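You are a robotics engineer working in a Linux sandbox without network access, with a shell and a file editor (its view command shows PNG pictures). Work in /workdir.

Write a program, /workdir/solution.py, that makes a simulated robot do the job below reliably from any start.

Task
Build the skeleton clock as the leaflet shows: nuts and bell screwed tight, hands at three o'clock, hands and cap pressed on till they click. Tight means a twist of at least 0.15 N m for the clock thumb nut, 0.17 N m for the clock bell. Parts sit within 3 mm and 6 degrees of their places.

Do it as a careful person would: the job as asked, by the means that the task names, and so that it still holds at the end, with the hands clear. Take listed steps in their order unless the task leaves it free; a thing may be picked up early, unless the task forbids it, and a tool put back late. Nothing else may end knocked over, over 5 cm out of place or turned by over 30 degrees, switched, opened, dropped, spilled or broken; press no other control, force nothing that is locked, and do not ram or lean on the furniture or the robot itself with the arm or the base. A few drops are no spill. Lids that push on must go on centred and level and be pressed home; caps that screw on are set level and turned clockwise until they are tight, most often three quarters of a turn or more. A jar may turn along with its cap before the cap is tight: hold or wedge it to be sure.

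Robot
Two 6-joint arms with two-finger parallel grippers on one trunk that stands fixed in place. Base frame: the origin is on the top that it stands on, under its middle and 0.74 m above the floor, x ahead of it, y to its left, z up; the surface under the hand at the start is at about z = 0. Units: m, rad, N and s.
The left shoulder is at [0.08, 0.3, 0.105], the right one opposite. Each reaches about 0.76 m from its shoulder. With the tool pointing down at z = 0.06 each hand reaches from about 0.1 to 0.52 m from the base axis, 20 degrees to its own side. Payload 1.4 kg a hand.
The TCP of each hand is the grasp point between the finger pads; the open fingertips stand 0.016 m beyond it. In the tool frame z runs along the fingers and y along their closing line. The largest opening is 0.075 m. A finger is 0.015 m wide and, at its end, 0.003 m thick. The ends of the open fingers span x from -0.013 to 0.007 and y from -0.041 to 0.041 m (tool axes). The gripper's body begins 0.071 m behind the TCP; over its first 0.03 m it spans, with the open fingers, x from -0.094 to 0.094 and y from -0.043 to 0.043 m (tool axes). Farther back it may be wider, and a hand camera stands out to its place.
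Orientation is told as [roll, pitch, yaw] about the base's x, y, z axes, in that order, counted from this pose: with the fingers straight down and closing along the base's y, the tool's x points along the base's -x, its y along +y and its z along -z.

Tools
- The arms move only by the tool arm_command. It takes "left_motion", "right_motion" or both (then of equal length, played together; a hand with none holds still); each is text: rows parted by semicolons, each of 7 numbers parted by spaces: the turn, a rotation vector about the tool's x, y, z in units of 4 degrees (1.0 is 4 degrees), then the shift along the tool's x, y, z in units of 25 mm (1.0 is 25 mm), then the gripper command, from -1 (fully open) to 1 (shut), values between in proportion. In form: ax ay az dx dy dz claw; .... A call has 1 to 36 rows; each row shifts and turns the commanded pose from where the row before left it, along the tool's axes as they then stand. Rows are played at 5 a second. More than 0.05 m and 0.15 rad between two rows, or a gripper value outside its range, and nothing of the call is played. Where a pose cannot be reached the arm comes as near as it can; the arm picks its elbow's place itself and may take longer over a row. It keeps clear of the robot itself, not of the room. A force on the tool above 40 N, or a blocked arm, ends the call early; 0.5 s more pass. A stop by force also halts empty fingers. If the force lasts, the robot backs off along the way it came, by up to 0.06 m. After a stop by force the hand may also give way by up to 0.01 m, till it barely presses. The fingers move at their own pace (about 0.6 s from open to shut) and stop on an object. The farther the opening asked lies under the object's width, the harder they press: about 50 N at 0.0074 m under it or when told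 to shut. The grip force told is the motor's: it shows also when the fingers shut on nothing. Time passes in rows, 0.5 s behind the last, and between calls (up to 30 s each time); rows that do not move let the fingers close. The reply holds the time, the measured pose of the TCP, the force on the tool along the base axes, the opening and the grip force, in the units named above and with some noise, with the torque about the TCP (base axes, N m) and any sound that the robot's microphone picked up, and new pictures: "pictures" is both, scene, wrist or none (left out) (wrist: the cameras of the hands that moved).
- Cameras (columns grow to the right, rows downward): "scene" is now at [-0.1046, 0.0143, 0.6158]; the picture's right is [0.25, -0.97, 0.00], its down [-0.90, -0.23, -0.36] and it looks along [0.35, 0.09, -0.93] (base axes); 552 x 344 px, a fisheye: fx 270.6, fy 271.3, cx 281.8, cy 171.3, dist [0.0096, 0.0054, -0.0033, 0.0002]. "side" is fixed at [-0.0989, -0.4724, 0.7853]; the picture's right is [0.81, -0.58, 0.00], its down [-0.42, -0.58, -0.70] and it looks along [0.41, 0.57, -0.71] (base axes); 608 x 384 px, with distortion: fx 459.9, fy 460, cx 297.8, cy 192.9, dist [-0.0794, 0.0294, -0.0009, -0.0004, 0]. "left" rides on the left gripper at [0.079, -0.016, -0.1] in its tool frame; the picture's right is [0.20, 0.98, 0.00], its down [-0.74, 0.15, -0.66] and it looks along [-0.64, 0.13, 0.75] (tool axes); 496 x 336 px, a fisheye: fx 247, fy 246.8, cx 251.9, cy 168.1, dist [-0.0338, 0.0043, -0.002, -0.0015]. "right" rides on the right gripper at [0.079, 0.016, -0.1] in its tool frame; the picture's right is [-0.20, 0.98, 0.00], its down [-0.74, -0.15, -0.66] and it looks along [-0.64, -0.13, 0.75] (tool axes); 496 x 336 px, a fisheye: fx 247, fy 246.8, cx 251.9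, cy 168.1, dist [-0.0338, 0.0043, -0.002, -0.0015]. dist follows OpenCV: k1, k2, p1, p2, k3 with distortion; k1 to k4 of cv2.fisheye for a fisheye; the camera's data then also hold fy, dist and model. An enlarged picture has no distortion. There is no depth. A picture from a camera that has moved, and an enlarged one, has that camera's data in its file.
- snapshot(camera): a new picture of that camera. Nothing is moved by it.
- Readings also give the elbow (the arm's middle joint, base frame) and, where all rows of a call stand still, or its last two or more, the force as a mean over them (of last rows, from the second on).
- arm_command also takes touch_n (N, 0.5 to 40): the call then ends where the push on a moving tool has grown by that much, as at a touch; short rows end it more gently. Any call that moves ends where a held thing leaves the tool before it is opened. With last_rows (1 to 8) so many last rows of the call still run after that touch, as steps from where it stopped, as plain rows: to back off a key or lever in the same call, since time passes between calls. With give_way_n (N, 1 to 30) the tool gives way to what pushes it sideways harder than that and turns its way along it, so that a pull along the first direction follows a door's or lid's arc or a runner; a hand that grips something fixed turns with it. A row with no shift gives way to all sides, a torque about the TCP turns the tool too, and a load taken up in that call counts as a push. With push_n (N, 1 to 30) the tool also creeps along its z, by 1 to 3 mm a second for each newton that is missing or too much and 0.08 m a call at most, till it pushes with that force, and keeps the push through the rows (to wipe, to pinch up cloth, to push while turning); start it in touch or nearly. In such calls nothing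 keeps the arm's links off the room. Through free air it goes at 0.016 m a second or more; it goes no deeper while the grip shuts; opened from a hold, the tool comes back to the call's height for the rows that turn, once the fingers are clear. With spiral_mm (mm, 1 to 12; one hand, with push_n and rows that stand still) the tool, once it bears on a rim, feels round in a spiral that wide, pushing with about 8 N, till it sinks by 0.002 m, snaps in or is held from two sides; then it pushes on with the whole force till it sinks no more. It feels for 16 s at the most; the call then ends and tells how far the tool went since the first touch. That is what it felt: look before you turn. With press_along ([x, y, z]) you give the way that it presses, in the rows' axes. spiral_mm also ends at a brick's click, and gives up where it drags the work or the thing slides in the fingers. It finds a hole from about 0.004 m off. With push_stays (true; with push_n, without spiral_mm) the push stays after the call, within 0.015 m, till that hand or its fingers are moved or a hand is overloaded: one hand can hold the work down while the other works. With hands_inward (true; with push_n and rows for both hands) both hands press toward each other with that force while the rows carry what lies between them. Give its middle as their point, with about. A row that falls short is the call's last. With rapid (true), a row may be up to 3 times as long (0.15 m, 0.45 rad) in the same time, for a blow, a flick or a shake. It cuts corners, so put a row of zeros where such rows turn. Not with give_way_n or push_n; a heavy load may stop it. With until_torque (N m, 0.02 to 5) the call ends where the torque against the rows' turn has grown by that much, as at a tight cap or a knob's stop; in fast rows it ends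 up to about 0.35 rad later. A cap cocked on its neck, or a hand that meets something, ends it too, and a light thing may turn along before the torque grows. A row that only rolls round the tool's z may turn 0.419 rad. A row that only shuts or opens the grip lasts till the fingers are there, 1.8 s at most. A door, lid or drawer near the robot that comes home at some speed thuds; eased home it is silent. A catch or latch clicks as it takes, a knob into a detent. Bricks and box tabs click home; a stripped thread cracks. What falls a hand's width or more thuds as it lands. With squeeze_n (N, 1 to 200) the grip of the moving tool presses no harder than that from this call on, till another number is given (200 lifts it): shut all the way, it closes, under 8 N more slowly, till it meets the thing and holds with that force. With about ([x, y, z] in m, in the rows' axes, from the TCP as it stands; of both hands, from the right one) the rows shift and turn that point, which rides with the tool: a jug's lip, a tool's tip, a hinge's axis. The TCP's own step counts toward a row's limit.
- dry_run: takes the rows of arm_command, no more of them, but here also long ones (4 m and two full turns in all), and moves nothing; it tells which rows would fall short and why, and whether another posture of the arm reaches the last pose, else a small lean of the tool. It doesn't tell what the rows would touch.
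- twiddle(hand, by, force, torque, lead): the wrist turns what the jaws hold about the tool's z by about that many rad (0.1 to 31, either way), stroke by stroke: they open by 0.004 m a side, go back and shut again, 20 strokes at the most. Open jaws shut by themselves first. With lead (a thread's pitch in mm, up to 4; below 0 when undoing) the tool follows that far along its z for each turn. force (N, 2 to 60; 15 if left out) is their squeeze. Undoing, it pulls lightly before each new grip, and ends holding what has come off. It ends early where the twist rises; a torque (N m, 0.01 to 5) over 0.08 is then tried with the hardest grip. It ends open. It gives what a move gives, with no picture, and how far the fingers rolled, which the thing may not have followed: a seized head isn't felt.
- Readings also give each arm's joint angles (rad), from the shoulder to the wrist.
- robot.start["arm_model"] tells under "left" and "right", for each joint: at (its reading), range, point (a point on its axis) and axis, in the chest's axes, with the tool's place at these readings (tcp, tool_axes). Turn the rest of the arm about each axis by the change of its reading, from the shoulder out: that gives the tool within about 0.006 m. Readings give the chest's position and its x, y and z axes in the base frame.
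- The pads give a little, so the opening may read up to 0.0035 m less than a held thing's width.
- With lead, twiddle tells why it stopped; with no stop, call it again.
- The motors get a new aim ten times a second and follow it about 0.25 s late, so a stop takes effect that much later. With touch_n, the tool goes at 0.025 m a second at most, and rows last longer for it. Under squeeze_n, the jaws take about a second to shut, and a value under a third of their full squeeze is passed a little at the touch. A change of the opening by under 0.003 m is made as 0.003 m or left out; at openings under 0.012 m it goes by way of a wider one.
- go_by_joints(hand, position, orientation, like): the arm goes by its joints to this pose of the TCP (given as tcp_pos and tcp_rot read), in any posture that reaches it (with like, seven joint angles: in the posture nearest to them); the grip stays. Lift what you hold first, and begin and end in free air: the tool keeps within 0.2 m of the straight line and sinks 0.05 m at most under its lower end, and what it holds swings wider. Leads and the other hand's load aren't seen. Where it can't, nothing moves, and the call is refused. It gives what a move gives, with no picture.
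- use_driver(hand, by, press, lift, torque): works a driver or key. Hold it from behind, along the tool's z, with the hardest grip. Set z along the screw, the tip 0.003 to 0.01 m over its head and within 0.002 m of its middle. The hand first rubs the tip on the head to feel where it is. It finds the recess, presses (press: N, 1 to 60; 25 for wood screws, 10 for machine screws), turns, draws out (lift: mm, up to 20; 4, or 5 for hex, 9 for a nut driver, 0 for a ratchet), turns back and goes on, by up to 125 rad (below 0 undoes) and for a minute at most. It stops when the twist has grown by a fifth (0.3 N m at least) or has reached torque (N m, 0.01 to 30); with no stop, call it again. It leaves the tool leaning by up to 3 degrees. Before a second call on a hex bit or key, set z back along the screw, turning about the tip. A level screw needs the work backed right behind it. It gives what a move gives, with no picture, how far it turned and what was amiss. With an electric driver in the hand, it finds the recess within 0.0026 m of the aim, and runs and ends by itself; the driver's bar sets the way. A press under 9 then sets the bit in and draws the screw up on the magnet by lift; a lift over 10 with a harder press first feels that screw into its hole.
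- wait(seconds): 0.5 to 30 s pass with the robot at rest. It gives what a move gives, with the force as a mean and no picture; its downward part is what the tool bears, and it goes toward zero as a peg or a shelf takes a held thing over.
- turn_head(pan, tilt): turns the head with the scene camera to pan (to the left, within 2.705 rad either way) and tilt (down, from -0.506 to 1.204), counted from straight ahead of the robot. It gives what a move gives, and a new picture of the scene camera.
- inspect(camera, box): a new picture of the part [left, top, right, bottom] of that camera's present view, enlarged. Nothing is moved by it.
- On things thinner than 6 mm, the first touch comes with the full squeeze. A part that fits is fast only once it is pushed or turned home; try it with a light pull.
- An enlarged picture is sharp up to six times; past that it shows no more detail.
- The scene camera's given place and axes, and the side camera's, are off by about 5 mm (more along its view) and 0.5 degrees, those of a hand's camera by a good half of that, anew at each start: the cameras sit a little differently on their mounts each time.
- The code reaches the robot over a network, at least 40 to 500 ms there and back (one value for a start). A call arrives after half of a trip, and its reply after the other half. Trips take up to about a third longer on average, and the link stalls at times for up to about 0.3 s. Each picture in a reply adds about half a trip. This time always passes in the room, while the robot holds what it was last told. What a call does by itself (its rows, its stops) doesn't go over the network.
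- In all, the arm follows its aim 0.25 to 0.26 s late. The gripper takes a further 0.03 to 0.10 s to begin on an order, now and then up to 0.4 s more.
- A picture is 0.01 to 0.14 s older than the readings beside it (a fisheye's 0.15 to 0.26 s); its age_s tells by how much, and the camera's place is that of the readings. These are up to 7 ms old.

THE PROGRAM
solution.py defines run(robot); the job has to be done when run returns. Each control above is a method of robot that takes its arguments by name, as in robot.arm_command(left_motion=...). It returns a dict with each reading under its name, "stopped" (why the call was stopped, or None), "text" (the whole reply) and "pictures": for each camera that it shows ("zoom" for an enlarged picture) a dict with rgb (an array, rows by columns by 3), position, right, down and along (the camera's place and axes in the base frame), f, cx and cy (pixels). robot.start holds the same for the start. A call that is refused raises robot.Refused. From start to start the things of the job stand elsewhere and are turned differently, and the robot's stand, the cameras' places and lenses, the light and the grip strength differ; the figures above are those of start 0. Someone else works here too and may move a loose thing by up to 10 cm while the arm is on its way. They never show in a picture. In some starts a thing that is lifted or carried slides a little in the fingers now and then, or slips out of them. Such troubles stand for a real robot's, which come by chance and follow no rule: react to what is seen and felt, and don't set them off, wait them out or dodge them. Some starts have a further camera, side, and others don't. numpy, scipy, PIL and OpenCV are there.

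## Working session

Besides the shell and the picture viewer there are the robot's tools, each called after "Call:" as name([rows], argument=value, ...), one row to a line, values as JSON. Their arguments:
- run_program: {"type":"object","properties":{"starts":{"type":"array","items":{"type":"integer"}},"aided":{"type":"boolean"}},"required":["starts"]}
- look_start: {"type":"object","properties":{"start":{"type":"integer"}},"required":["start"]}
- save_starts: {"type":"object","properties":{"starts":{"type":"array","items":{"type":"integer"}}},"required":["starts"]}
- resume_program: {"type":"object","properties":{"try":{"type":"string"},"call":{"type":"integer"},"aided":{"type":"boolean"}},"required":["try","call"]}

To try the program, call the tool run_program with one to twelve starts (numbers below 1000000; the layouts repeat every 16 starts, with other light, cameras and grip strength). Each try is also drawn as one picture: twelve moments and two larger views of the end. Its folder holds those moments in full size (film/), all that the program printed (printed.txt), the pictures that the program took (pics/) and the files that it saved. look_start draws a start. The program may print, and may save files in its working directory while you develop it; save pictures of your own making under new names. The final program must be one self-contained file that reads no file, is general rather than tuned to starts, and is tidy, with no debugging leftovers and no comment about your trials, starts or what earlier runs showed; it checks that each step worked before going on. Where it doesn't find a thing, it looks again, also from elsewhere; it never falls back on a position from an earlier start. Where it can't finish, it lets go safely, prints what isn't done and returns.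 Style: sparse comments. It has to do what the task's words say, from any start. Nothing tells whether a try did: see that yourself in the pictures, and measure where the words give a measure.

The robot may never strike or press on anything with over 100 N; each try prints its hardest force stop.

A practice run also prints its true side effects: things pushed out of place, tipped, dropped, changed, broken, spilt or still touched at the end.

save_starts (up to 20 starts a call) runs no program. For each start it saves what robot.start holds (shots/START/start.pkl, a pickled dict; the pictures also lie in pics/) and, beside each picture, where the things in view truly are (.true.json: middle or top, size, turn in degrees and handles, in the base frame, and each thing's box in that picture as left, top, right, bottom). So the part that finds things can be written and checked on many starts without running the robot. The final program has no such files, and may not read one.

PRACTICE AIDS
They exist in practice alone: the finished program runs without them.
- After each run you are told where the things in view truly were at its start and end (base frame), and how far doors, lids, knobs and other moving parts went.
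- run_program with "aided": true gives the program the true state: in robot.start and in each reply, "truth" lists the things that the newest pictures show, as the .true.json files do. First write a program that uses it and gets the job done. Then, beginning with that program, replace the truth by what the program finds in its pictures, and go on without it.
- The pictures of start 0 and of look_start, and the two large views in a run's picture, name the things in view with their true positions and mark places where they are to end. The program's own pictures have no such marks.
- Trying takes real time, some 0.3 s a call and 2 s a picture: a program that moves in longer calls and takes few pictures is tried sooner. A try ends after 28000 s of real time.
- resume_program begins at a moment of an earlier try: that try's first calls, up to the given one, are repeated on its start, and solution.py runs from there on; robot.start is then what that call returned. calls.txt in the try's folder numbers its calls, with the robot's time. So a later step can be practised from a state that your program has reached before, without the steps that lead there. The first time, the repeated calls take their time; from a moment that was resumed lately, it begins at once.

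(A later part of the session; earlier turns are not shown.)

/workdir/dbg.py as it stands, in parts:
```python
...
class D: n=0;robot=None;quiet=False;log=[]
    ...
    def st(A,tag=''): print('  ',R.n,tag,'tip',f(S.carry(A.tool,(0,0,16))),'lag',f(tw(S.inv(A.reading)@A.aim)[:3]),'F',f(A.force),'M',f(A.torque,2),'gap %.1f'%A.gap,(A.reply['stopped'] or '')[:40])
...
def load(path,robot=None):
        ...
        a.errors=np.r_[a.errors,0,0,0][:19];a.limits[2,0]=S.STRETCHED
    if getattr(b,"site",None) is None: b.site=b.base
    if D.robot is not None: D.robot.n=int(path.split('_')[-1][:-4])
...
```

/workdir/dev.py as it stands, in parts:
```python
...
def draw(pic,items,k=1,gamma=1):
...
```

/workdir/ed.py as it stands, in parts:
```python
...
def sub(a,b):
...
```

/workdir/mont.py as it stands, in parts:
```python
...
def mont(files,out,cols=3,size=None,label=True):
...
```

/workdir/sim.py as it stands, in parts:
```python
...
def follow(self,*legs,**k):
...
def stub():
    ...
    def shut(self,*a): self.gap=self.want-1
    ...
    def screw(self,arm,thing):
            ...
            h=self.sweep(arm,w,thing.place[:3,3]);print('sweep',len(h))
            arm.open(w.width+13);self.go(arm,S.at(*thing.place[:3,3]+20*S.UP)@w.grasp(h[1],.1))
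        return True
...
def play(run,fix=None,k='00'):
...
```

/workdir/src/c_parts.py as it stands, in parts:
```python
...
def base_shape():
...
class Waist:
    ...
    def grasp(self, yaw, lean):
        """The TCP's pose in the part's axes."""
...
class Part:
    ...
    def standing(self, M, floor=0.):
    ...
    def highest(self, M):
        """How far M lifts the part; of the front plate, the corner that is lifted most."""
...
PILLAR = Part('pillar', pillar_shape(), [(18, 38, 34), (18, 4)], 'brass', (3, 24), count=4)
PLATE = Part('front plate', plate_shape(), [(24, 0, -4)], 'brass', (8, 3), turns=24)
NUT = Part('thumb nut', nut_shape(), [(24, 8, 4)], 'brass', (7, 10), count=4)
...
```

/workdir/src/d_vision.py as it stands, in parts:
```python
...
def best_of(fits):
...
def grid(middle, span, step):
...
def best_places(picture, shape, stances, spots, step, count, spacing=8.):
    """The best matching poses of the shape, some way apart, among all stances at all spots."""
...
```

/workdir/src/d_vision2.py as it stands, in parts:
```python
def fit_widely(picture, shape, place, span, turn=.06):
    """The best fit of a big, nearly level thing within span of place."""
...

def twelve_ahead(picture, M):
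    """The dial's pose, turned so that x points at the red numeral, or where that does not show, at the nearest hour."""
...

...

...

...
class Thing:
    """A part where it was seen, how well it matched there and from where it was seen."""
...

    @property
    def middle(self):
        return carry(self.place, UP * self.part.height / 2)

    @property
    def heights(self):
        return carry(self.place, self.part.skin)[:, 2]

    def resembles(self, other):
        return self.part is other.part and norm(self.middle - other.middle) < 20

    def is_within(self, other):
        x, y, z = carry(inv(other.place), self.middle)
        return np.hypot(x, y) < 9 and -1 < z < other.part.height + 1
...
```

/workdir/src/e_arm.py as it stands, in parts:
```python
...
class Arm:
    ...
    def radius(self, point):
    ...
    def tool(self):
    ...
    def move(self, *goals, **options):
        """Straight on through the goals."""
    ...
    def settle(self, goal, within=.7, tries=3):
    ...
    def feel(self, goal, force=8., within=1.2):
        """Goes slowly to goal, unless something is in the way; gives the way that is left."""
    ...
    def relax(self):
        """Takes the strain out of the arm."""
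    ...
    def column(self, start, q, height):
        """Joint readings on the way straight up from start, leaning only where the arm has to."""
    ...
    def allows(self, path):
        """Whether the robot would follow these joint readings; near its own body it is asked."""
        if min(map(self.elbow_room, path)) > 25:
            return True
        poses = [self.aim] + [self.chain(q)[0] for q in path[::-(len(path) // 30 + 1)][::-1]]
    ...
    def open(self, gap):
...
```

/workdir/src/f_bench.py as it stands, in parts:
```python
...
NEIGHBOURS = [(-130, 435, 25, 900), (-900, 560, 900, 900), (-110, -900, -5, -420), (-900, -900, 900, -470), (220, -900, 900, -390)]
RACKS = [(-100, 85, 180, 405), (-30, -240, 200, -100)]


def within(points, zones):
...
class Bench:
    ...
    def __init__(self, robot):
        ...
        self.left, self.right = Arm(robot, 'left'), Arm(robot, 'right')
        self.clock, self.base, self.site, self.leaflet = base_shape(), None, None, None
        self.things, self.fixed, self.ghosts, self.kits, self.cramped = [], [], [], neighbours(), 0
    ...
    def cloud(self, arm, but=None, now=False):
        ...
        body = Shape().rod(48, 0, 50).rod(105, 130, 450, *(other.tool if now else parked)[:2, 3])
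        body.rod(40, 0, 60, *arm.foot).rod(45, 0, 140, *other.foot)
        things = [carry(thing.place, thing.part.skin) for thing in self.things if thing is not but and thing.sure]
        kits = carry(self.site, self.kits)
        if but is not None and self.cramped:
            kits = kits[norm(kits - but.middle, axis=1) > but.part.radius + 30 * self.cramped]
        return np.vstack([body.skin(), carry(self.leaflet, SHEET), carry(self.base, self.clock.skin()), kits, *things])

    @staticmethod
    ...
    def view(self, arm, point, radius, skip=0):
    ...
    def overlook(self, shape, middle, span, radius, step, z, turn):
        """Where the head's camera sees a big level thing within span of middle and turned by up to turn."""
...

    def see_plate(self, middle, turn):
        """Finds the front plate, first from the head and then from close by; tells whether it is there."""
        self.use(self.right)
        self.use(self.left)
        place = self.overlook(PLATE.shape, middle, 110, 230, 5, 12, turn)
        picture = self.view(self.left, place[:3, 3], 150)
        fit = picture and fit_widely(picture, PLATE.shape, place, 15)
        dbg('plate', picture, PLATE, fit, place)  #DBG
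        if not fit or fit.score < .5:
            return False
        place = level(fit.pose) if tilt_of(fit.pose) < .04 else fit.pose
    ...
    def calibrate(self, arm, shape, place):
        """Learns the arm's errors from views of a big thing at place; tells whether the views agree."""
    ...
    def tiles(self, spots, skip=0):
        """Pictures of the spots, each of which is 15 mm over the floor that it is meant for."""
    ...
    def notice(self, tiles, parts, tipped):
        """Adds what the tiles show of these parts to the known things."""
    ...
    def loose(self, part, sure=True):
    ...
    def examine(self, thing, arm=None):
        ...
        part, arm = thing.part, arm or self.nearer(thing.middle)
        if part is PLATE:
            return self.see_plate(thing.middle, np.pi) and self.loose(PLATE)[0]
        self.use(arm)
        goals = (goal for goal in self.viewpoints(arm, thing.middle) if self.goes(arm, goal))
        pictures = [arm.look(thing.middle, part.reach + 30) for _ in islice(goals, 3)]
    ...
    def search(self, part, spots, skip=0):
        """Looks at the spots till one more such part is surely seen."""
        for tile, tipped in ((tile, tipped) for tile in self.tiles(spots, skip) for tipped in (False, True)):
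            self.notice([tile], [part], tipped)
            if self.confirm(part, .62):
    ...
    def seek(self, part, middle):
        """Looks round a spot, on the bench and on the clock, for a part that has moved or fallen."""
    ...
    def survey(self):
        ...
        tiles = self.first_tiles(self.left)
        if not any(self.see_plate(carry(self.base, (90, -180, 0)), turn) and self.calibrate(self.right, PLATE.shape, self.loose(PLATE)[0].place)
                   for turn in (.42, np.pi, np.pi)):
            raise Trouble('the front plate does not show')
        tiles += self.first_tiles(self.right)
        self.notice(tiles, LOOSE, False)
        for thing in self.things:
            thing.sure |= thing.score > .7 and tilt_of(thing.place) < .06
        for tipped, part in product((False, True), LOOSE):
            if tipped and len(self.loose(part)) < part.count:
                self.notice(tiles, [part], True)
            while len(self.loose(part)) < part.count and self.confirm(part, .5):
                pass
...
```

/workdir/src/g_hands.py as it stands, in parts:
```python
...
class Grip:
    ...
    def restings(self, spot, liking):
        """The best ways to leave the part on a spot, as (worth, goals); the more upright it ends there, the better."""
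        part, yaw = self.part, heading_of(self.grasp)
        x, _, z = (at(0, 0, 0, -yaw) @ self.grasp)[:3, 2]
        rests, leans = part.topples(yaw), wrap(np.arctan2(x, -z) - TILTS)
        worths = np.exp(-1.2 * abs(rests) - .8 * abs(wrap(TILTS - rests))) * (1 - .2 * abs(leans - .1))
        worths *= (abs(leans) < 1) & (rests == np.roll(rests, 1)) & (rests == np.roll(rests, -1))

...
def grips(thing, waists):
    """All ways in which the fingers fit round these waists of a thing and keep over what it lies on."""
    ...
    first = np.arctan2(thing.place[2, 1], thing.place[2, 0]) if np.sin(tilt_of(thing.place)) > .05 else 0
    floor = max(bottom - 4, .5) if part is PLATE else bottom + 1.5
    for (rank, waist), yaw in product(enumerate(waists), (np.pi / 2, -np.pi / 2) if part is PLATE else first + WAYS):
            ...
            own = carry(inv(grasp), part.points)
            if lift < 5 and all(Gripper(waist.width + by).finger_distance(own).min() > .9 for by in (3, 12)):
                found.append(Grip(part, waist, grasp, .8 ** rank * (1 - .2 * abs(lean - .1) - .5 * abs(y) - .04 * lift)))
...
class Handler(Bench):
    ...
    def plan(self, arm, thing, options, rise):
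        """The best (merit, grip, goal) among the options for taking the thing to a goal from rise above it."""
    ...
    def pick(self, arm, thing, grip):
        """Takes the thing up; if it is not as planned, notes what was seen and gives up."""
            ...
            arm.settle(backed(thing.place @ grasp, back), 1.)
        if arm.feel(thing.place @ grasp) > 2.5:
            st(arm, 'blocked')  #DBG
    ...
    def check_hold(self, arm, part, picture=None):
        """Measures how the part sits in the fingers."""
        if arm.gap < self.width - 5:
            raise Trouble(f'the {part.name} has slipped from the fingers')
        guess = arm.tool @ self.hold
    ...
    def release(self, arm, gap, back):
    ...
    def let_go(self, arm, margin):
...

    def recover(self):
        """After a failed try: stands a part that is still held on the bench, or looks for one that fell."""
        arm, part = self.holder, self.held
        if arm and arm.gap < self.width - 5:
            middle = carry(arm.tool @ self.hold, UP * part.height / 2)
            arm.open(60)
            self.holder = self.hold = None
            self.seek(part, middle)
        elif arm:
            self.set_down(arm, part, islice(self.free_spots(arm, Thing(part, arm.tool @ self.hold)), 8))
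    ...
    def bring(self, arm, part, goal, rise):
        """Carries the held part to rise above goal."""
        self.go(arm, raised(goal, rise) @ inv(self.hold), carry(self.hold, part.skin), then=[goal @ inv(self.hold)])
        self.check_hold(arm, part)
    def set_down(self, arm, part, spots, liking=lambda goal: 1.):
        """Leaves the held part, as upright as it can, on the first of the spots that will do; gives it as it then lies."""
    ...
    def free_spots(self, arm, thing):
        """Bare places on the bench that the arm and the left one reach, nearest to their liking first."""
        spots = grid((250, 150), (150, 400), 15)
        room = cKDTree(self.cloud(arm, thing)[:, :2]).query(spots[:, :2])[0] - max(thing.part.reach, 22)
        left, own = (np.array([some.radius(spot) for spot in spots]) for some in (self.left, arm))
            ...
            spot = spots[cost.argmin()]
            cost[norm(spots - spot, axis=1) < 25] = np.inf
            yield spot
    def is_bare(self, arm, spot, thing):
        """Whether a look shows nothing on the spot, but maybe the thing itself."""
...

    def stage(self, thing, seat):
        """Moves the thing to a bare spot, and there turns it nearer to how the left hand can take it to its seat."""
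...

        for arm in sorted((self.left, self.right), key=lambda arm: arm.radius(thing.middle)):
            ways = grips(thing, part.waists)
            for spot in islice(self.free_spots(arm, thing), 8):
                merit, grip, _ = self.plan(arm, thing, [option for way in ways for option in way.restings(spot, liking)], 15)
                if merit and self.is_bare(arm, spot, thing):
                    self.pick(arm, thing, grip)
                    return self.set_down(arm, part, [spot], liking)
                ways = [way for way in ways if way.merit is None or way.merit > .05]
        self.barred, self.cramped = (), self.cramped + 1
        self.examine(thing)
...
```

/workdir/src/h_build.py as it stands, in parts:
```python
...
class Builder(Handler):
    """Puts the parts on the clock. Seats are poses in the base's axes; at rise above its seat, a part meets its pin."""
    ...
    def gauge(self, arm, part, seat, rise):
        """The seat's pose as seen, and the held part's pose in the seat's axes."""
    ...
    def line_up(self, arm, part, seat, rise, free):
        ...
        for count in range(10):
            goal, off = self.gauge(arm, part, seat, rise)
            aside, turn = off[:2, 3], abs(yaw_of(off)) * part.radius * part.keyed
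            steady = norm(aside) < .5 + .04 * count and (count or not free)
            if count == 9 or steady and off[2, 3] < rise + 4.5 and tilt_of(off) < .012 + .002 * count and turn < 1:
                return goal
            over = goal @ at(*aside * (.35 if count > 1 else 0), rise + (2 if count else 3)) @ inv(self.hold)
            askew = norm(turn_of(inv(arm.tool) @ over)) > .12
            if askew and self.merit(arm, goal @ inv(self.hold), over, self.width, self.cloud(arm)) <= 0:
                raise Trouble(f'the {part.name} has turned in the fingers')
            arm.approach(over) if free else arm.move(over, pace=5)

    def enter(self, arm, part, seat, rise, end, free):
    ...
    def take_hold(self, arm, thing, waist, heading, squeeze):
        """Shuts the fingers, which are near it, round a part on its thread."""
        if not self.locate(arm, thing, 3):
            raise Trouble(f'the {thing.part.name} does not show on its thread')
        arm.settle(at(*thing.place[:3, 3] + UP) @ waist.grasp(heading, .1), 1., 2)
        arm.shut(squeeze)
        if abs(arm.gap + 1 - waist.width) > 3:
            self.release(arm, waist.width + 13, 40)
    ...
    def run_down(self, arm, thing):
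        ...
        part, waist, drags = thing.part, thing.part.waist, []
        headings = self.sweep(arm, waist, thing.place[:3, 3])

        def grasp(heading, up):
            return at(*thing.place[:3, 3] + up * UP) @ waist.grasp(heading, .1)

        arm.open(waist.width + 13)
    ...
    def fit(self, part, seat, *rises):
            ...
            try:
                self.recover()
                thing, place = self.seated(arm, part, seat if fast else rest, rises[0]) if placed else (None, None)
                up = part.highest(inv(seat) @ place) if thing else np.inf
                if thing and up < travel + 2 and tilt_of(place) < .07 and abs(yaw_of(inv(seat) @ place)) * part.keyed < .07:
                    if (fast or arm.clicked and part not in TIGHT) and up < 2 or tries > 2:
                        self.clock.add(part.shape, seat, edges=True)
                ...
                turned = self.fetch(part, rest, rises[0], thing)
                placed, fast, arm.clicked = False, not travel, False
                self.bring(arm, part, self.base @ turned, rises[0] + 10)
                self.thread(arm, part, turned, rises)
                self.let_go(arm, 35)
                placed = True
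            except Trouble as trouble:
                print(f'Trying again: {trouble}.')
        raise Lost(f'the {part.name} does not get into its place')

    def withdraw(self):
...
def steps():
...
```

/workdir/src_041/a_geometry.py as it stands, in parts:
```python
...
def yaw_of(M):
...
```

View /workdir/v/a.png

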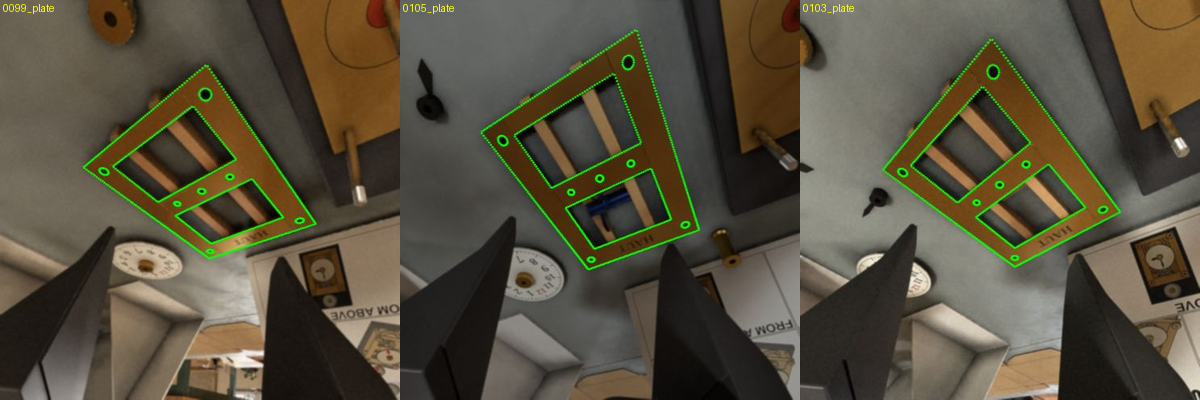

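```bash
cd /workdir && awk '/checkpoint 18/{f=1} f' runs/043_start74/out.txt | grep -v "_base\|_examine\|_hold\|miss \[" | cut -c1-210 | head -64; for s in 74 75; do awk '/checkpoint 15/{f=1} /checkpoint 18/{f=0} f' runs/043_start$s/out.txt | grep "miss\|entered\|seated\|TRUE\|pressed" | cut -c1-120 | tail -32 | grep -B2 -A12 entered | head -30; done
```

```text
== checkpoint 18 1498 t=3205 cpu=272
plan cap [  42. -177.    6.] 0.73 tilt 2 merit 0.66
pick left cap [  42. -177.    6.] tilt 2 waist 0 lean 0.18 merit 0.84
   STOP (150, 150, 200) -0.9 q [ 1.66  0.76  0.81  1.33  1.5  -0.67] elbow 57.0 tip [  47. -173.   99.] goal [ 1.66  0.81  0.96  1.19  1.49 -0.68] least 57 [[0.042, 0.0999, 0.2971]]
Trying again: a pose is out of reach.
plan cap [  42. -177.    6.] 0.73 tilt 2 merit 0.59
pick left cap [  42. -177.    6.] tilt 2 waist 0 lean 0.25 merit 0.71
   STOP (75, 75, None) -5.1 q [ 1.66  0.76  0.81  1.33  1.5  -0.67] elbow 57.0 tip [  47. -173.   98.] goal [ 1.63  0.76  1.04  1.21  1.36 -1.23] least 57 [[0.0421, 0.0991, 0.297]]
Trying again: a pose is out of reach.
plan cap [  42. -177.    6.] 0.73 tilt 2 merit 0.56
pick left cap [  42. -177.    6.] tilt 2 waist 0 lean -0.20 merit 0.93
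   1505_locate cap 0.40/121 [-4.0 -3.6 3.7 -1.3 2.5 0.0] tilt5
Trying again: the cap is not where it was.
plan cap [  39. -174.    8.] 0.86 tilt 1 merit 0.57
pick left cap [  39. -174.    8.] tilt 1 waist 0 lean 0.25 merit 0.70
Trying again: there is no clear way.
plan cap [  39. -174.    8.] 0.86 tilt 1 merit 0.41
pick left cap [  39. -174.    8.] tilt 1 waist 0 lean 0.18 merit 0.44
   STOP (0, 0, None) 43.0 q [1.65 0.8  0.72 1.48 1.75 1.37] elbow 57.0 tip [  29. -175.  103.] goal [1.65 0.88 0.83 1.39 1.77 1.39] least 57 [[0.0441, 0.0921, 0.2901]]
Trying again: a pose is out of reach.
plan cap [  39. -174.    8.] 0.86 tilt 1 merit 0.41
pick left cap [  39. -174.    8.] tilt 1 waist 0 lean 0.40 merit 0.85
Trying again: there is no clear way.
plan cap [  39. -174.    8.] 0.86 tilt 1 merit 0.34
pick left cap [  39. -174.    8.] tilt 1 waist 0 lean 0.10 merit 0.32
   STOP (75, 130, None) -0.4 q [1.65 0.8  0.71 1.48 1.75 1.35] elbow 57.0 tip [  29. -174.  102.] goal [ 1.7   0.84  0.9   1.43  1.5  -1.96] least 8 [[0.044, 0.09, 0.2878]]
Trying again: a pose is out of reach.
plan cap [  39. -174.    8.] 0.86 tilt 1 merit 0.17
   bare [100.   5.   0.] 613 0.01
pick right cap [  39. -174.    8.] tilt 1 waist 0 lean -0.05 merit 0.96
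Trying again: there is no clear way.
plan cap [  39. -174.    8.] 0.86 tilt 1 merit 0.17
   bare [100.   5.   0.] 613 0.01
pick right cap [  39. -174.    8.] tilt 1 waist 0 lean -0.35 merit 0.79
Trying again: there is no clear way.
plan cap [  39. -174.    8.] 0.86 tilt 1 merit 0.17
   bare [100.   5.   0.] 613 0.01
pick right cap [  39. -174.    8.] tilt 1 waist 0 lean -0.35 merit 0.67
   1570_locate cap 0.79/119 [0.4 0.9 2.8 -0.8 0.4 0.0] tilt0
   1574_locate cap 0.82/120 [-0.4 0.8 2.2 0.1 -0.1 0.0] tilt0
   1577_locate cap 0.90/120 [-0.1 -0.1 -0.9 0.1 0.0 0.0] tilt0
   1578 shut tip [37.9 -172.9 9.8] lag [-1.1 0.7 2.4] F [1.5 -1.0 1.8] M [0.07 0.06 0.04] gap 12.6 
put [100.   5.   0.] tilt 0 lean -0.37 merit 0.87
   1585 set down tip [98.9 2.7 11.1] lag [0.0 -0.0 0.0] F [0.8 -1.2 0.2] M [-0.01 0.01 -0.02] gap 12.6 stopped in row 3 (right hand): the force
   1588_locate cap 0.69/121 [2.1 -0.5 -1.6 1.1 2.6 -0.0] tilt3
plan cap [101.   2.  12.] 1.0 tilt 3 merit 0.67
pick left cap [101.   2.  12.] tilt 3 waist 0 lean 0.10 merit 0.89
   1593_locate cap 0.81/123 [2.6 -4.9 2.1 -0.8 -3.3 0.0] tilt0
   1597_locate cap 0.80/123 [-1.4 -1.4 1.5 0.0 -0.1 0.0] tilt0
   1602_locate cap 0.83/123 [0.3 0.7 -0.6 0.1 0.1 -0.0] tilt0
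   1604 shut tip [101.0 -3.8 9.1] lag [2.1 -3.5 -3.3] F [0.8 -4.5 0.8] M [0.08 0.01 0.06] gap 12.7 
   1615 entered 7.2 tip [301.3 227.5 107.9] lag [0.3 -0.2 -0.1] F [4.2 -2.1 6.7] M [0.01 -0.03 -0.02] gap 12.7 stopped in row 5 (left hand): the force 
   1619_seated cap 0.86/123 [-0.4 0.2 1.3 -0.1 0.2 0.0] tilt0
   1622_locate cap 0.87/124 [-1.0 -0.7 1.0 0.2 -0.3 -0.0] tilt0
   1624_locate cap 0.87/123 [0.1 0.5 -0.5 -0.0 -0.0 0.0] tilt0
   1629 pressed 10 None tip [303.5 226.8 120.0] lag [-0.9 0.5 2.9] F [0.2 -0.2 12.1] M [-0.02 0.08 0.04] gap 3.6 
   1630 pressed 15 None tip [303.3 226.4 119.5] lag [-1.1 0.8 2.5] F [-1.8 0.5 16.0] M [0.00 0.16 0.00] gap 3.6 
   1631 pressed 20 None tip [303.3 226.4 118.3] lag [-1.4 0.9 1.3] F [-1.5 0.3 20.6] M [0.03 0.18 0.06] gap 3.6 
   EVENT 1632 snap  [294. 232. 133.]
   1632 pressed 25 snap tip [302.2 227.4 114.5] lag [-3.8 0.2 -2.0] F [-2.8 0.9 23.0] M [-0.02 0.12 0.00] gap 3.6 
   1638_seated cap 0.86/123 [-0.4 0.1 1.5 -0.2 -0.4 -0.0] tilt1
== checkpoint 19 1638 t=3444 cpu=312
BUILT
   miss [ 0.49 -0.17  7.53] [-0.14 -0.08 -0.1 ]
   miss [-0.84  0.27  0.43] [ 0.09  0.03 -0.06]
   1392 entered 5.6 tip [299.9 226.7 77.0] lag [0.1 0.0 0.0] F [1.5 -0.3 4.9] M [0.02 -0.06 -0.03] gap 19.2 stopped in r
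   TRUE 1393 l clock face [294 231  74] tilt 0 yaw -90.0
   1396_seated dial 0.88/460 [-0.8 0.4 0.4 0.0 0.0 -0.1] tilt0
   miss [ 2.23 -3.26 39.34] [-0.76 -0.07 -6.47]
   miss [-1.54  1.51 32.33] [ 0.64 -0.34  8.55]
   miss [-1.37  0.53 31.11] [ 0.11  0.3  -2.64]
   miss [-0.89 -0.54 31.73] [ 0.33  0.02 -0.21]
   miss [-0.36  1.08 30.32] [-0.7   0.16  0.13]
   miss [-0.61  0.07 31.53] [ 0.67 -0.35  0.27]
   miss [ 0.16 -0.26 21.62] [ 0.9  -1.   -0.09]
   1428 entered 7.4 tip [302.4 226.8 107.5] lag [-0.6 -1.5 1.4] F [0.3 0.9 2.5] M [0.08 0.07 0.01] gap 14.7 
   TRUE 1433 rt hour hand [296 219  90] tilt 0 yaw -86.0
   1436_seated hour h 0.68/206 [-0.2 0.5 0.7 -0.1 0.4 2.0] tilt0
   1446 pressed 10 None tip [303.1 226.7 93.8] lag [-0.9 0.0 -0.7] F [1.2 -1.0 11.6] M [0.01 0.08 0.04] gap 7.6 
   1447 pressed 15 None tip [303.1 226.9 93.5] lag [-1.0 -0.2 -1.0] F [2.0 -1.5 16.4] M [0.04 0.15 0.04] gap 7.6 
   1448 pressed 20 snap tip [303.3 226.5 92.3] lag [-0.9 0.2 -2.2] F [1.7 -1.1 19.7] M [0.01 0.18 0.01] gap 7.6 
   1454_seated hour h 0.77/207 [0.1 0.2 0.6 0.2 -0.0 2.9] tilt0
   miss [-0.91  0.11 27.75] [ 0.25 -0.45 -1.33]
   miss [ 0.11  0.05 23.13] [ 0.4  -0.19  0.57]
   miss [0.54 0.47 9.71] [-0.36 -0.17  0.05]
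   1475 entered 9.3 tip [301.8 225.6 111.4] lag [-0.1 0.2 -0.3] F [0.2 -1.2 2.3] M [0.09 0.10 0.06] gap 14.0 
   1480_seated minute 0.72/244 [-0.1 0.2 -0.8 1.1 0.1 -0.3] tilt1
   1490 pressed 10 None tip [303.1 226.2 103.9] lag [-0.4 0.3 -0.8] F [1.8 -0.2 11.6] M [-0.02 0.06 -0.01] gap 7.8 
   1491 pressed 15 None tip [303.0 226.2 103.5] lag [-0.6 0.4 -1.2] F [2.7 -0.4 16.1] M [-0.01 0.21 -0.02] gap 7.8 
   1492 pressed 20 snap tip [303.5 226.2 102.2] lag [-0.3 0.2 -2.6] F [1.9 -0.1 19.6] M [-0.02 0.20 0.01] gap 7.8 
   1498_seated minute 0.72/226 [0.6 -0.1 -0.1 -0.0 -0.2 -0.1] tilt0
   miss [-0.02  0.01  8.19] [0.08 0.3  0.09]
   miss [-0.66  0.51  0.22] [0.14 0.14 0.14]
   1502 entered 5.8 tip [294.1 133.2 75.0] lag [-0.3 0.3 -0.1] F [2.6 -2.8 7.2] M [0.00 -0.06 -0.03] gap 19.5 stopped in
   TRUE 1503 l clock face [295 132  74] tilt 0 yaw -90.0
   1506_seated dial 0.92/455 [-0.0 -0.1 -0.5 0.1 -0.1 0.3] tilt0
   TRUE 1530 rt hour hand [123  -9   5] tilt 0 yaw -60.0
   miss [ 1.7   0.92 41.22] [0.36 0.64 0.45]
   miss [ 0.06 -0.32 32.26] [ 0.48 -0.13 -0.38]
   miss [ 0.35  0.15 20.12] [-0.81 -0.22  0.2 ]
   1556 entered 8.9 tip [294.8 134.1 105.5] lag [0.5 -0.4 1.9] F [-0.7 -0.4 2.0] M [0.05 0.08 0.03] gap 14.7 
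   TRUE 1559 rt hour hand [295 121  90] tilt 0 yaw -88.0
   1562_seated hour h 0.78/207 [0.3 0.3 0.5 0.2 0.4 1.1] tilt0
   1573 pressed 10 None tip [297.0 132.1 93.4] lag [-0.5 -0.1 -0.9] F [0.3 -0.6 11.3] M [0.11 0.10 0.04] gap 7.5 
   1574 pressed 15 snap tip [297.2 131.9 91.9] lag [-0.5 -0.1 -2.5] F [0.8 -0.4 15.8] M [0.07 0.05 -0.01] gap 7.5 
   1580_seated hour h 0.73/199 [0.4 0.5 0.2 -0.1 0.1 2.1] tilt0
   miss [-1.79  0.03 17.24] [1.18 0.38 1.03]
   miss [-0.31  1.54 21.91] [-0.43 -0.5   0.47]
   miss [-1.62 -1.34 22.17] [ 0.09 -0.25  0.5 ]
   miss [-0.38  0.21 21.05] [ 0.18 -0.06  0.21]
   miss [ 0.25  0.33 11.  ] [-0.05  0.63 -0.19]
   1633 entered 8.0 tip [296.0 133.5 108.0] lag [-4.8 -1.7 -10.5] F [-0.6 -0.6 2.7] M [0.09 0.03 0.06] gap 14.0 
   1638_seated minute 0.74/234 [0.3 0.2 0.4 -0.7 -0.4 0.4] tilt1
   1649 pressed 10 None tip [296.8 131.8 103.1] lag [-0.3 -0.0 -1.2] F [1.6 -1.3 10.9] M [0.00 -0.01 -0.01] gap 8.0 
   1650 pressed 15 None tip [296.7 131.8 102.3] lag [-0.5 0.1 -1.8] F [0.6 -0.6 16.1] M [0.05 0.06 -0.01] gap 8.0 
   1651 pressed 20 snap tip [296.6 131.5 101.8] lag [-0.5 0.3 -2.4] F [1.7 -1.2 20.6] M [0.11 0.13 -0.01] gap 8.0 
   1657_seated minute 0.75/203 [0.6 -0.2 0.1 0.2 -0.1 0.2] tilt1
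```

```bash
cd /workdir && cp -r src src_043 && cat ed.py && cat > e1.py <<'E'
from ed import sub
# obstacles
sub("""RACKS = [(-100, 85, 180, 405), (-30, -240, 200, -100)]
""","""RACKS = [(-100, 85, 180, 405), (-30, -240, 200, -100)]
PEGS = Shape().block(-70, 150, 115, 375, 0, 22).skin() - DECK * UP
""")
sub("""        body.rod(40, 0, 60, *arm.foot).rod(45, 0, 140, *other.foot)
        things = [carry(thing.place, thing.part.skin) for thing in self.things if thing is not but and thing.sure]
        kits = carry(self.site, self.kits)
        if but is not None and self.cramped:
            kits = kits[norm(kits - but.middle, axis=1) > but.part.radius + 30 * self.cramped]
        return np.vstack([body.skin(), carry(self.leaflet, SHEET), carry(self.base, self.clock.skin()), kits, *things])
""","""        body.rod(40, 0, 60, *arm.foot).rod(45, 0, 100, *other.foot).rod(60, 100, 400, *other.foot)
        things = [carry(thing.place, thing.part.skin) for thing in self.things if thing is not but and thing.sure]
        kits, pegs = carry(self.site, self.kits), carry(self.site, PEGS)
        if but is not None:
            kits = kits[norm(kits - but.middle, axis=1) > (but.part.radius + 30 * self.cramped) * bool(self.cramped)]
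            pegs = pegs[norm(pegs - but.middle, axis=1) > but.part.radius + 35 + 30 * self.cramped]
        return np.vstack([body.skin(), carry(self.leaflet, SHEET), carry(self.base, self.clock.skin()), kits, pegs, *things])
""")
sub("""        if min(map(self.elbow_room, path)) > 25:
""","""        if min(map(self.elbow_room, path)) > 25 and max(abs(q[0]) for q in path) < 1.3:
""")
sub("near its own body it is asked","near its own body or the other arm, it is asked")
# the plate
sub("""    def see_plate(self, middle, turn):
        \"\"\"Finds the front plate, first from the head and then from close by; tells whether it is there.\"\"\"
        self.use(self.right)
        self.use(self.left)
        place = self.overlook(PLATE.shape, middle, 110, 230, 5, 12, turn)
        picture = self.view(self.left, place[:3, 3], 150)
        fit = picture and fit_widely(picture, PLATE.shape, place, 15)
""","""    def see_plate(self, middle, place=None):
        \"\"\"Looks for the front plate round middle, unless its rough place is known; tells whether it is there.\"\"\"
        if place is None:
            picture = self.view(self.left, middle, 210) or self.view(self.right, middle, 210)
            place = picture and plate_in(picture, middle)
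            if place is None:
                return False
        picture = self.view(self.left, place[:3, 3], 150) or self.view(self.right, place[:3, 3], 150)
        fit = picture and fit_widely(picture, PLATE.shape, place, 15)
""")
sub("""def twelve_ahead(""","""def plate_in(picture, middle):
    \"\"\"The front plate's likeliest pose round middle, on the bench or on the clock, if anything looks like it.\"\"\"
    stances = [at(0, 0, z, yaw) for z, yaw in product((8, 30, 55, 80), circle(60))]
    places = best_places(picture, PLATE.shape, stances, grid(middle, 105, 7), 7, 5, 15)
    tilts = [pose(turn=(x, y, 0)) for x, y in product((0, .17, -.17), repeat=2)]
    fits = [Fit(PLATE.shape, M @ tilt, [picture], (15, 15, 15, .12, .12, .08), 6) for (_, M), tilt in product(places, tilts)]
    fits = [fit for fit in fits if fit.score > .3 and fit.count > 300]
    return best_of(fits).pose if fits else None


def twelve_ahead(""")
sub("""            return self.see_plate(thing.middle, np.pi) and self.loose(PLATE)[0]
""","""            return self.see_plate(thing.middle) and self.loose(PLATE)[0]
""")
sub("""        for tile, tipped in ((tile, tipped) for tile in self.tiles(spots, skip) for tipped in (False, True)):
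""","""        if part is PLATE:
            return any(map(self.see_plate, spots[skip::3]))
        for tile, tipped in ((tile, tipped) for tile in self.tiles(spots, skip) for tipped in (False, True)):
""")
sub("""        if part is PLATE:
            return self.see_plate(middle, np.pi) or self.see_plate(carry(self.site, (90, -180, 0)), np.pi)
""","")
sub("""        if not any(self.see_plate(carry(self.base, (90, -180, 0)), turn) and self.calibrate(self.right, PLATE.shape, self.loose(PLATE)[0].place)
                   for turn in (.42, np.pi, np.pi)):
            raise Trouble('the front plate does not show')
""","""        self.use(self.right)
        self.use(self.left)
        middle = carry(self.base, (90, -180, 0))
        self.rails = self.overlook(PLATE.shape, middle, 110, 230, 5, 12, .42)
        if not any((self.see_plate(middle, self.rails) or self.seek(PLATE, middle))
                   and self.calibrate(self.right, PLATE.shape, self.loose(PLATE)[0].place) for _ in range(3)):
            raise Trouble('the front plate does not show')
""")
sub("self.clock, self.base, self.site, self.leaflet = base_shape(), None, None, None","self.clock, self.base, self.site, self.leaflet, self.rails = base_shape(), None, None, None, None")
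sub("""            thing.sure |= thing.score > .7 and tilt_of(thing.place) < .06
        for tipped, part in product((False, True), LOOSE):
            if tipped and len(self.loose(part)) < part.count:
                self.notice(tiles, [part], True)
""","""            thing.sure |= thing.score > .7 and tilt_of(thing.place) < .06 and thing.part is not PILLAR
        for tipped, part in product((None, False, True), LOOSE):
            if tipped is not None and len(self.loose(part)) < part.count:
                self.notice(tiles, [part], tipped)
""")
sub("[(24, 0, -4)]","[(24, -4, -8)]")
sub("floor = max(bottom - 4, .5) if part is PLATE else bottom + 1.5","floor, leeway = (-1, 10) if part is PLATE else (bottom + 1.5, 5)")
sub("if lift < 5 and all(","if lift < leeway and all(")
sub("if arm.feel(thing.place @ grasp) > 2.5:","if arm.feel(thing.place @ grasp) > (4 if part is PLATE else 2.5):")
# staging
sub("""        for arm in sorted((self.left, self.right), key=lambda arm: arm.radius(thing.middle)):
            ways = grips(thing, part.waists)
            for spot in islice(self.free_spots(arm, thing), 8):
                merit, grip, _ = self.plan(arm, thing, [option for way in ways for option in way.restings(spot, liking)], 15)
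                if merit and self.is_bare(arm, spot, thing):
                    self.pick(arm, thing, grip)
                    return self.set_down(arm, part, [spot], liking)
                ways = [way for way in ways if way.merit is None or way.merit > .05]
""","""        for arm in sorted((self.left, self.right), key=lambda arm: arm.radius(thing.middle)):
            for grip, spot in islice(self.stagings(arm, thing, liking), 8):
                if part is PLATE or self.is_bare(arm, spot, thing):
                    self.pick(arm, thing, grip)
                    return self.set_down(arm, part, [spot], liking)
""")
sub("""    def stage(self, thing, seat):""","""    def stagings(self, arm, thing, liking):
        \"\"\"Grips for the thing and spots to take it to: the good ones as they turn up, then the others by merit.\"\"\"
        ways, others = grips(thing, thing.part.waists), []
        for spot in islice(self.free_spots(arm, thing), 20):
            merit, grip, _ = self.plan(arm, thing, [option for way in ways for option in way.restings(spot, liking)], 15)
            ways = [way for way in ways if way.merit is None or way.merit > .05]
            if merit > .45:
                yield grip, spot
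            elif merit:
                others.append((merit, grip, spot))
        yield from (way[1:] for way in sorted(others, key=lambda way: -way[0]))

    def stage(self, thing, seat):""")
sub("""        part, yaw = self.part, heading_of(self.grasp)
        x, _, z = (at(0, 0, 0, -yaw) @ self.grasp)[:3, 2]
""","""        part, yaw = self.part, heading_of(self.grasp)
        if part is PLATE:
            return [(self.worth, self, lambda: [(spot, 1)])]
        x, _, z = (at(0, 0, 0, -yaw) @ self.grasp)[:3, 2]
""")
sub("""        spots = grid((250, 150), (150, 400), 15)
""","""        if thing.part is PLATE:
            yield self.rails
            return
        spots = grid((250, 150), (150, 400), 15)
""")
sub("Bare places on the bench that the arm and the left one reach, nearest to their liking first.","Free spots that the arm and the left one reach, the handiest first; for the front plate, its pose on the rails.")
sub("cost[norm(spots - spot, axis=1) < 25] = np.inf","cost[norm(spots - spot, axis=1) < 35] = np.inf")
# pins
sub("""        \"\"\"Carries the held part to rise above goal.\"\"\"
""","""        \"\"\"Lifts the held part off any pin that it is on, and carries it to rise above goal.\"\"\"
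        place, rods = inv(self.base) @ arm.tool @ self.hold, self.clock.rods
        lift = rods[norm(rods[:, :2] - place[:2, 3], axis=1) < 4, 4].max(initial=-99) + 5 - place[2, 3]
        if lift > 1:
            arm.follow(arm.column(arm.tool, arm.q, carry(arm.tool, TIP * UP)[2] + lift)[1:], pace=8)
""")
sub("""    def recover(self):
        \"\"\"After a failed try: stands a part that is still held on the bench, or looks for one that fell.\"\"\"
        arm, part = self.holder, self.held
        if arm and arm.gap < self.width - 5:
            middle = carry(arm.tool @ self.hold, UP * part.height / 2)
            arm.open(60)
            self.holder = self.hold = None
            self.seek(part, middle)
""","""    @property
    def slipped(self):
        return self.holder is not None and self.holder.gap < self.width - 5

    def recover(self, look=True):
        \"\"\"After a failed try: stands a part that is still held on the bench, or looks for one that fell.\"\"\"
        arm, part = self.holder, self.held
        if self.slipped:
            middle = carry(arm.tool @ self.hold, UP * part.height / 2)
            self.release(arm, self.width + 8, 25)
            if look:
                self.seek(part, middle)
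""")
sub("""        if arm.gap < self.width - 5:
            raise Trouble(f'the {part.name} has slipped""","""        if self.slipped:
            raise Trouble(f'the {part.name} has slipped""")
sub("""                self.recover()
                thing, place""","""                placed &= self.holder is None or self.slipped
                self.recover(not placed)
                thing, place""")
sub("""                self.thread(arm, part, turned, rises)
                self.let_go(arm, 35)
                placed = True
""","""                placed = True
                self.thread(arm, part, turned, rises)
                if part.keyed: self.gauge(arm, part, turned, 0)  #DBG
                self.let_go(arm, 35)
""")
sub("""                if thing and up < travel + 2 and tilt_of(place) < .07 and abs(yaw_of(inv(seat) @ place)) * part.keyed < .07:
""","""                askew = abs(yaw_of(inv(seat) @ place)) * part.keyed if thing else 0
                if up < travel + 2 and tilt_of(place) < .07 and askew < (.09 if tries or not travel else .05):
""")
sub("placed, fast, arm.clicked = False, not travel, False","placed, fast, tries, arm.clicked = False, not travel, 0, False")
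sub("""            goal, off = self.gauge(arm, part, seat, rise)
            st(arm, f'entered {rise - part.highest(off):.1f}')  #DBG
""","""            goal, off = self.gauge(arm, part, seat, rise)
            for _ in range(0 if free else 4):
                if part.highest(off) < max(rise - 3.5, 1.8):
                    break
                st(arm, f'caught {part.highest(off):.1f}')  #DBG
                arm.relax()
                mirrored = at(*-1.5 * off[:2, 3], max(part.highest(off) - 5, -1.5), -yaw_of(off))
                arm.move(goal @ mirrored @ inv(self.hold), pace=1)
                goal, off = self.gauge(arm, part, seat, rise)
            st(arm, f'entered {rise - part.highest(off):.1f}')  #DBG
""")
sub("""\"\"\"Gets the held part over the tip of its pin and down to end; after a miss, it tries a little nearer or farther.\"\"\"""","""\"\"\"Gets the held part over the tip of its pin and down to end. After a miss it tries a little nearer or farther;
        a part that is on one pin and has caught on another is rubbed across the middle.\"\"\"""")
# the bell
sub("""        arm.settle(at(*thing.place[:3, 3] + UP) @ waist.grasp(heading, .1), 1., 2)
        arm.shut(squeeze)
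""","""        goal = at(*thing.place[:3, 3] + UP) @ waist.grasp(heading, .1)
        height = arm.tool[2, 3] - goal[2, 3]
        if height > 8:
            arm.settle(raised(goal, height), 1., 2)
            if arm.feel(goal) > 2.5:
                self.release(arm, waist.width + 13, height)
                raise Trouble(f'something is in the way by the {thing.part.name}')
        arm.settle(goal, 1., 2)
        arm.shut(squeeze)
""")
sub("which are near it, round","which are over it, round")
sub("""            headings = self.sweep(arm, waist, thing.place[:3, 3])
            self.release(arm, waist.width + 13, 15)
            self.go(arm, at(*thing.place[:3, 3] + 20 * UP) @ waist.grasp(headings[1], .1))
            self.take_hold(arm, thing, waist, headings[1], 200)
""","""            heading = np.median(self.sweep(arm, waist, thing.place[:3, 3])) + .1
            self.release(arm, waist.width + 13, 15)
            self.go(arm, at(*thing.place[:3, 3] + 36 * UP) @ waist.grasp(heading, .1))
            self.take_hold(arm, thing, waist, heading, 200)
""")
E
python e1.py && sed -i 's/    if getattr(b,"site",None) is None: b.site=b.base/&\n    if not hasattr(b,"rails"): b.rails=S.level(b.loose(S.PLATE)[0].place,12) if b.loose(S.PLATE) else None/' dbg.py && cat > t2.py <<'E'
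import sys,pickle,ex,numpy as np,time,dev,mont
S=ex.S;ims=[]
for r in ('043_start73','043_start74','043_start75'):
  for e in [e for e in pickle.load(open(f'runs/{r}/fits.pkl','rb')) if e['name']=='plate'][:4]:
    p=ex.pic(e);t=time.time();mid=e['guess'][:3,3]+(40,-30,0);M=S.plate_in(p,mid)
    if M is None: print(r,e['n'],None,'%.0fs'%(time.time()-t));ims.append(dev.draw(p,[]));continue
    f=S.fit_widely(p,S.PLATE.shape,M,15);print(r,e['n'],'was %.2f now %.2f'%(e['score'],f.score),f.pose[:3,3].round(),np.degrees([S.yaw_of(f.pose),S.tilt_of(f.pose)]).round(),'%.0fs'%(time.time()-t))
    ims.append(dev.draw(p,[(S.PLATE.shape,f.pose)]))
mont.mont(ims,'v/a.png',5,260)
E
python t2.py
```

```text
import glob
def sub(a,b):
    fs=[f for f in glob.glob('/workdir/src/*.py') if a in open(f).read()]
    assert len(fs)==1 and open(fs[0]).read().count(a)==1,(fs,a)
    s=open(fs[0]).read();open(fs[0],'w').write(s.replace(a,b))
043_start73 99 was 0.78 now 0.78 [391. -44.  12.] [3. 0.] 8s
043_start73 723 was 0.41 now 0.74 [303. 131.  70.] [-1.  1.] 6s
043_start73 728 was 0.29 now 0.31 [381.  13.  37.] [3. 7.] 7s
043_start73 774 was 0.16 now 0.39 [255. 641.   7.] [89.  3.] 8s
043_start74 105 was 0.85 now 0.85 [371.  49.  14.] [-0.  0.] 7s
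043_start74 613 was 0.20 now 0.81 [183. 505.  16.] [149.   6.] 9s
043_start74 618 was 0.23 now 0.82 [183. 504.  16.] [149.   6.] 9s
043_start74 623 was 0.36 now 0.34 [397. 148.  18.] [89.  1.] 7s
043_start75 103 was 0.86 now 0.86 [380. -48.  13.] [7. 0.] 6s
043_start75 621 was 0.84 now 0.84 [381. -47.  14.] [7. 0.] 5s
043_start75 626 was 0.84 now 0.84 [381. -47.  13.] [7. 0.] 5s
```

View /workdir/v/a.png

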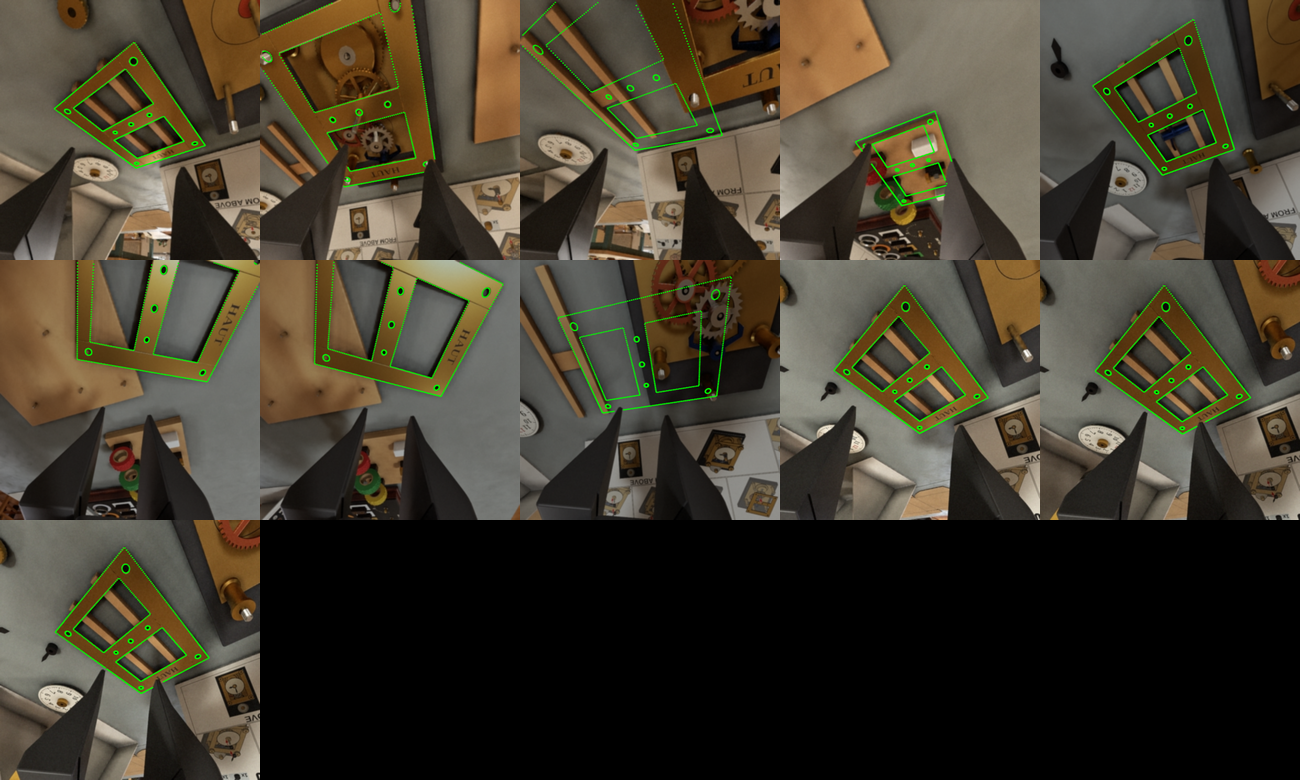

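```bash
cd /workdir && sed -i 's/20\*S.UP)@w.grasp(h\[1\],.1)/36*S.UP)@w.grasp(np.median(h)+.1,.1)/' sim.py && cat > t3.py <<'E'
import sim,pickle,numpy as np,sys
S=sim.S;sim.stub();S.Builder.search=lambda *a:False
def ex(self,thing,arm=None):
    if thing in self.things:
        p=thing.part
        if S.tilt_of(thing.place)<.45: thing.place=p.standing(S.level(thing.place))
    return thing
S.Builder.examine=ex
def case(a):
    run,x,y,way=a
    def fix(b):
        b.things=[t for t in b.things if t.part is not S.PILLAR]
        b.things.append(S.Thing(S.PILLAR,S.PILLAR.standing(S.at(x,y,0,way)@S.pose(turn=(0,np.pi/2,0))@S.at(0,0,-22))))
    st=S.steps();S.steps=lambda:st[:9]
    r=sim.play(run,fix,'08');S.steps=lambda:st
    return '%d %d %.1f '%(x,y,way)+r
from multiprocessing import Pool
C=[('043_start72',173,378,w) for w in (0,1.57,3.14,-1.57)]+[('043_start72',146,24,w) for w in(.5,1.85,3.6,5)]+[('043_start74',200,520,w) for w in(0,2,4)]+[('043_start75',480,420,w) for w in(0,2,4)]+[('043_start75',250,-100,w) for w in(0,2)]
for l in Pool(4).map(case,C,1): print(l)
E
time python t3.py; time python sim.py 043_start73 043_start74 043_start75 042_start67
```

```text
Still running in the background as job /tmp/bash_jobs.1000/c62e979d9463 (pid 10996).
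```

```bash
cd /tmp/bash_jobs.1000/c62e979d9463 && cat rc stdout stderr 2>/dev/null | cut -c1-700; ps aux | grep -c "t3.py\|sim.py"; nproc
```

```text
6
2
```

```bash
cd /workdir && kill -- -$(cat /tmp/bash_jobs.1000/c62e979d9463/pid); sleep 1; sed -i 's/^for l in Pool(4).map(case,C,1): print(l)/import time\nif len(sys.argv)>1:\n    import cProfile,pstats;pr=cProfile.Profile();pr.enable();print(case(C[int(sys.argv[1])]));pr.disable();pstats.Stats(pr).sort_stats("cumtime").print_stats(18)\nelse:\n  for l in Pool(2).imap(case,C,1): print(l,flush=True)/' t3.py && export OMP_NUM_THREADS=1 OPENBLAS_NUM_THREADS=1 && timeout 300 python t3.py 0 | cut -c1-150 | grep -v "^$"
```

```text
173 378 0.0 043_start72 pil:L-.05/.98 put90 L.70/.74 put11 L.18/.97
         11384812 function calls (11377165 primitive calls) in 35.889 seconds
   Ordered by: cumulative time
   List reduced from 411 to 18 due to restriction <18>
   ncalls  tottime  percall  cumtime  percall filename:lineno(function)
        1    0.000    0.000   35.889   35.889 /workdir/t3.py:9(case)
        1    0.000    0.000   35.889   35.889 /workdir/sim.py:40(play)
        1    0.000    0.000   35.879   35.879 S:1933(fit)
        1    0.002    0.002   35.632   35.632 S:1917(fetch)
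        2    0.000    0.000   34.050   17.025 S:1679(stage)
       27    0.106    0.004   32.169    1.191 S:1500(plan)
     4128    0.058    0.000   30.990    0.008 S:1491(merit)
        4    0.009    0.002   30.462    7.616 S:1667(stagings)
     3037    0.109    0.000   20.022    0.007 S:1014(ease)
     5791    1.249    0.000   15.055    0.003 S:840(solve)
     5955    2.730    0.000   12.146    0.002 S:1106(room)
27427/21906    0.022    0.000   10.961    0.001 {built-in method builtins.min}
     6912    0.022    0.000   10.809    0.002 S:1497(<genexpr>)
    25153    0.577    0.000    9.763    0.000 S:832(true_chain)
    56602    4.444    0.000    9.393    0.000 S:823(chain)
     6268    2.177    0.000    6.019    0.001 S:990(elbow_room)
   165033    5.740    0.000    5.740    0.000 {method 'reduce' of 'numpy.ufunc' objects}
   380731    0.992    0.000    5.272    0.000 S:27(pose)
```

```bash
cd /workdir && python - <<'E'
s=open('t3.py').read()
s=s.replace("def case(a):\n","o=S.Builder.stage\ndef stg(self,*a):\n    self.nst=getattr(self,'nst',0)+1\n    if self.nst>4: raise S.Lost('many')\n    return o(self,*a)\nS.Builder.stage=stg\ndef case(a):\n")
open('t3.py','w').write(s)
E
export OMP_NUM_THREADS=1 OPENBLAS_NUM_THREADS=1; timeout 560 python t3.py | cut -c1-200
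```

```text
173 378 0.0 043_start72 pil:L-.05/.98 put90 L.70/.74 put11 L.18/.97
173 378 1.6 043_start72 pil:L.10/.97 put90 L-.60/.93 put L.18/.99
173 378 3.1 043_start72 pil:L-.05/.96 put90 L.70/1.00 put11 L.18/.95
173 378 -1.6 043_start72 pil:L-.20/.89 put90 L-.20/1.00 put90 L-.20/1.00 put90 L-.20/1.00 put90
146 24 0.5 043_start72 pil:L.40/.94 put11 L.18/.94
146 24 1.9 043_start72 pil:L.70/1.00 put11 L.18/.96
146 24 3.6 043_start72 pil:L.40/.39 put11 L.18/.94
146 24 5.0 043_start72 pil:L.10/1.00 put90 L-.60/.93 put L.18/.99
200 520 0.0 043_start74 pil:L.25/.96 put90 L.40/.94 put11 L.25/.94
200 520 2.0 043_start74 pil:L.10/.96 put90 L.40/.95 put11 L.25/.94
200 520 4.0 043_start74 pil:L.40/.99 put11 L.25/.94
480 420 0.0 043_start75 pil:L.32/.99 put90 L.40/.94 put11 L.18/.94
480 420 2.0 043_start75 pil:L.40/.85 put11 L.18/.94
480 420 4.0 043_start75 pil:L.55/.61 put11 L.18/.94
250 -100 0.0 043_start75 pil:R.10/.97 put90 L.70/.99 put11 L.18/.94
250 -100 2.0 043_start75 pil:R-.05/.82 put90 R-.35/.92 put90 R-.35/.92 put90 R.40/.32 put11
```

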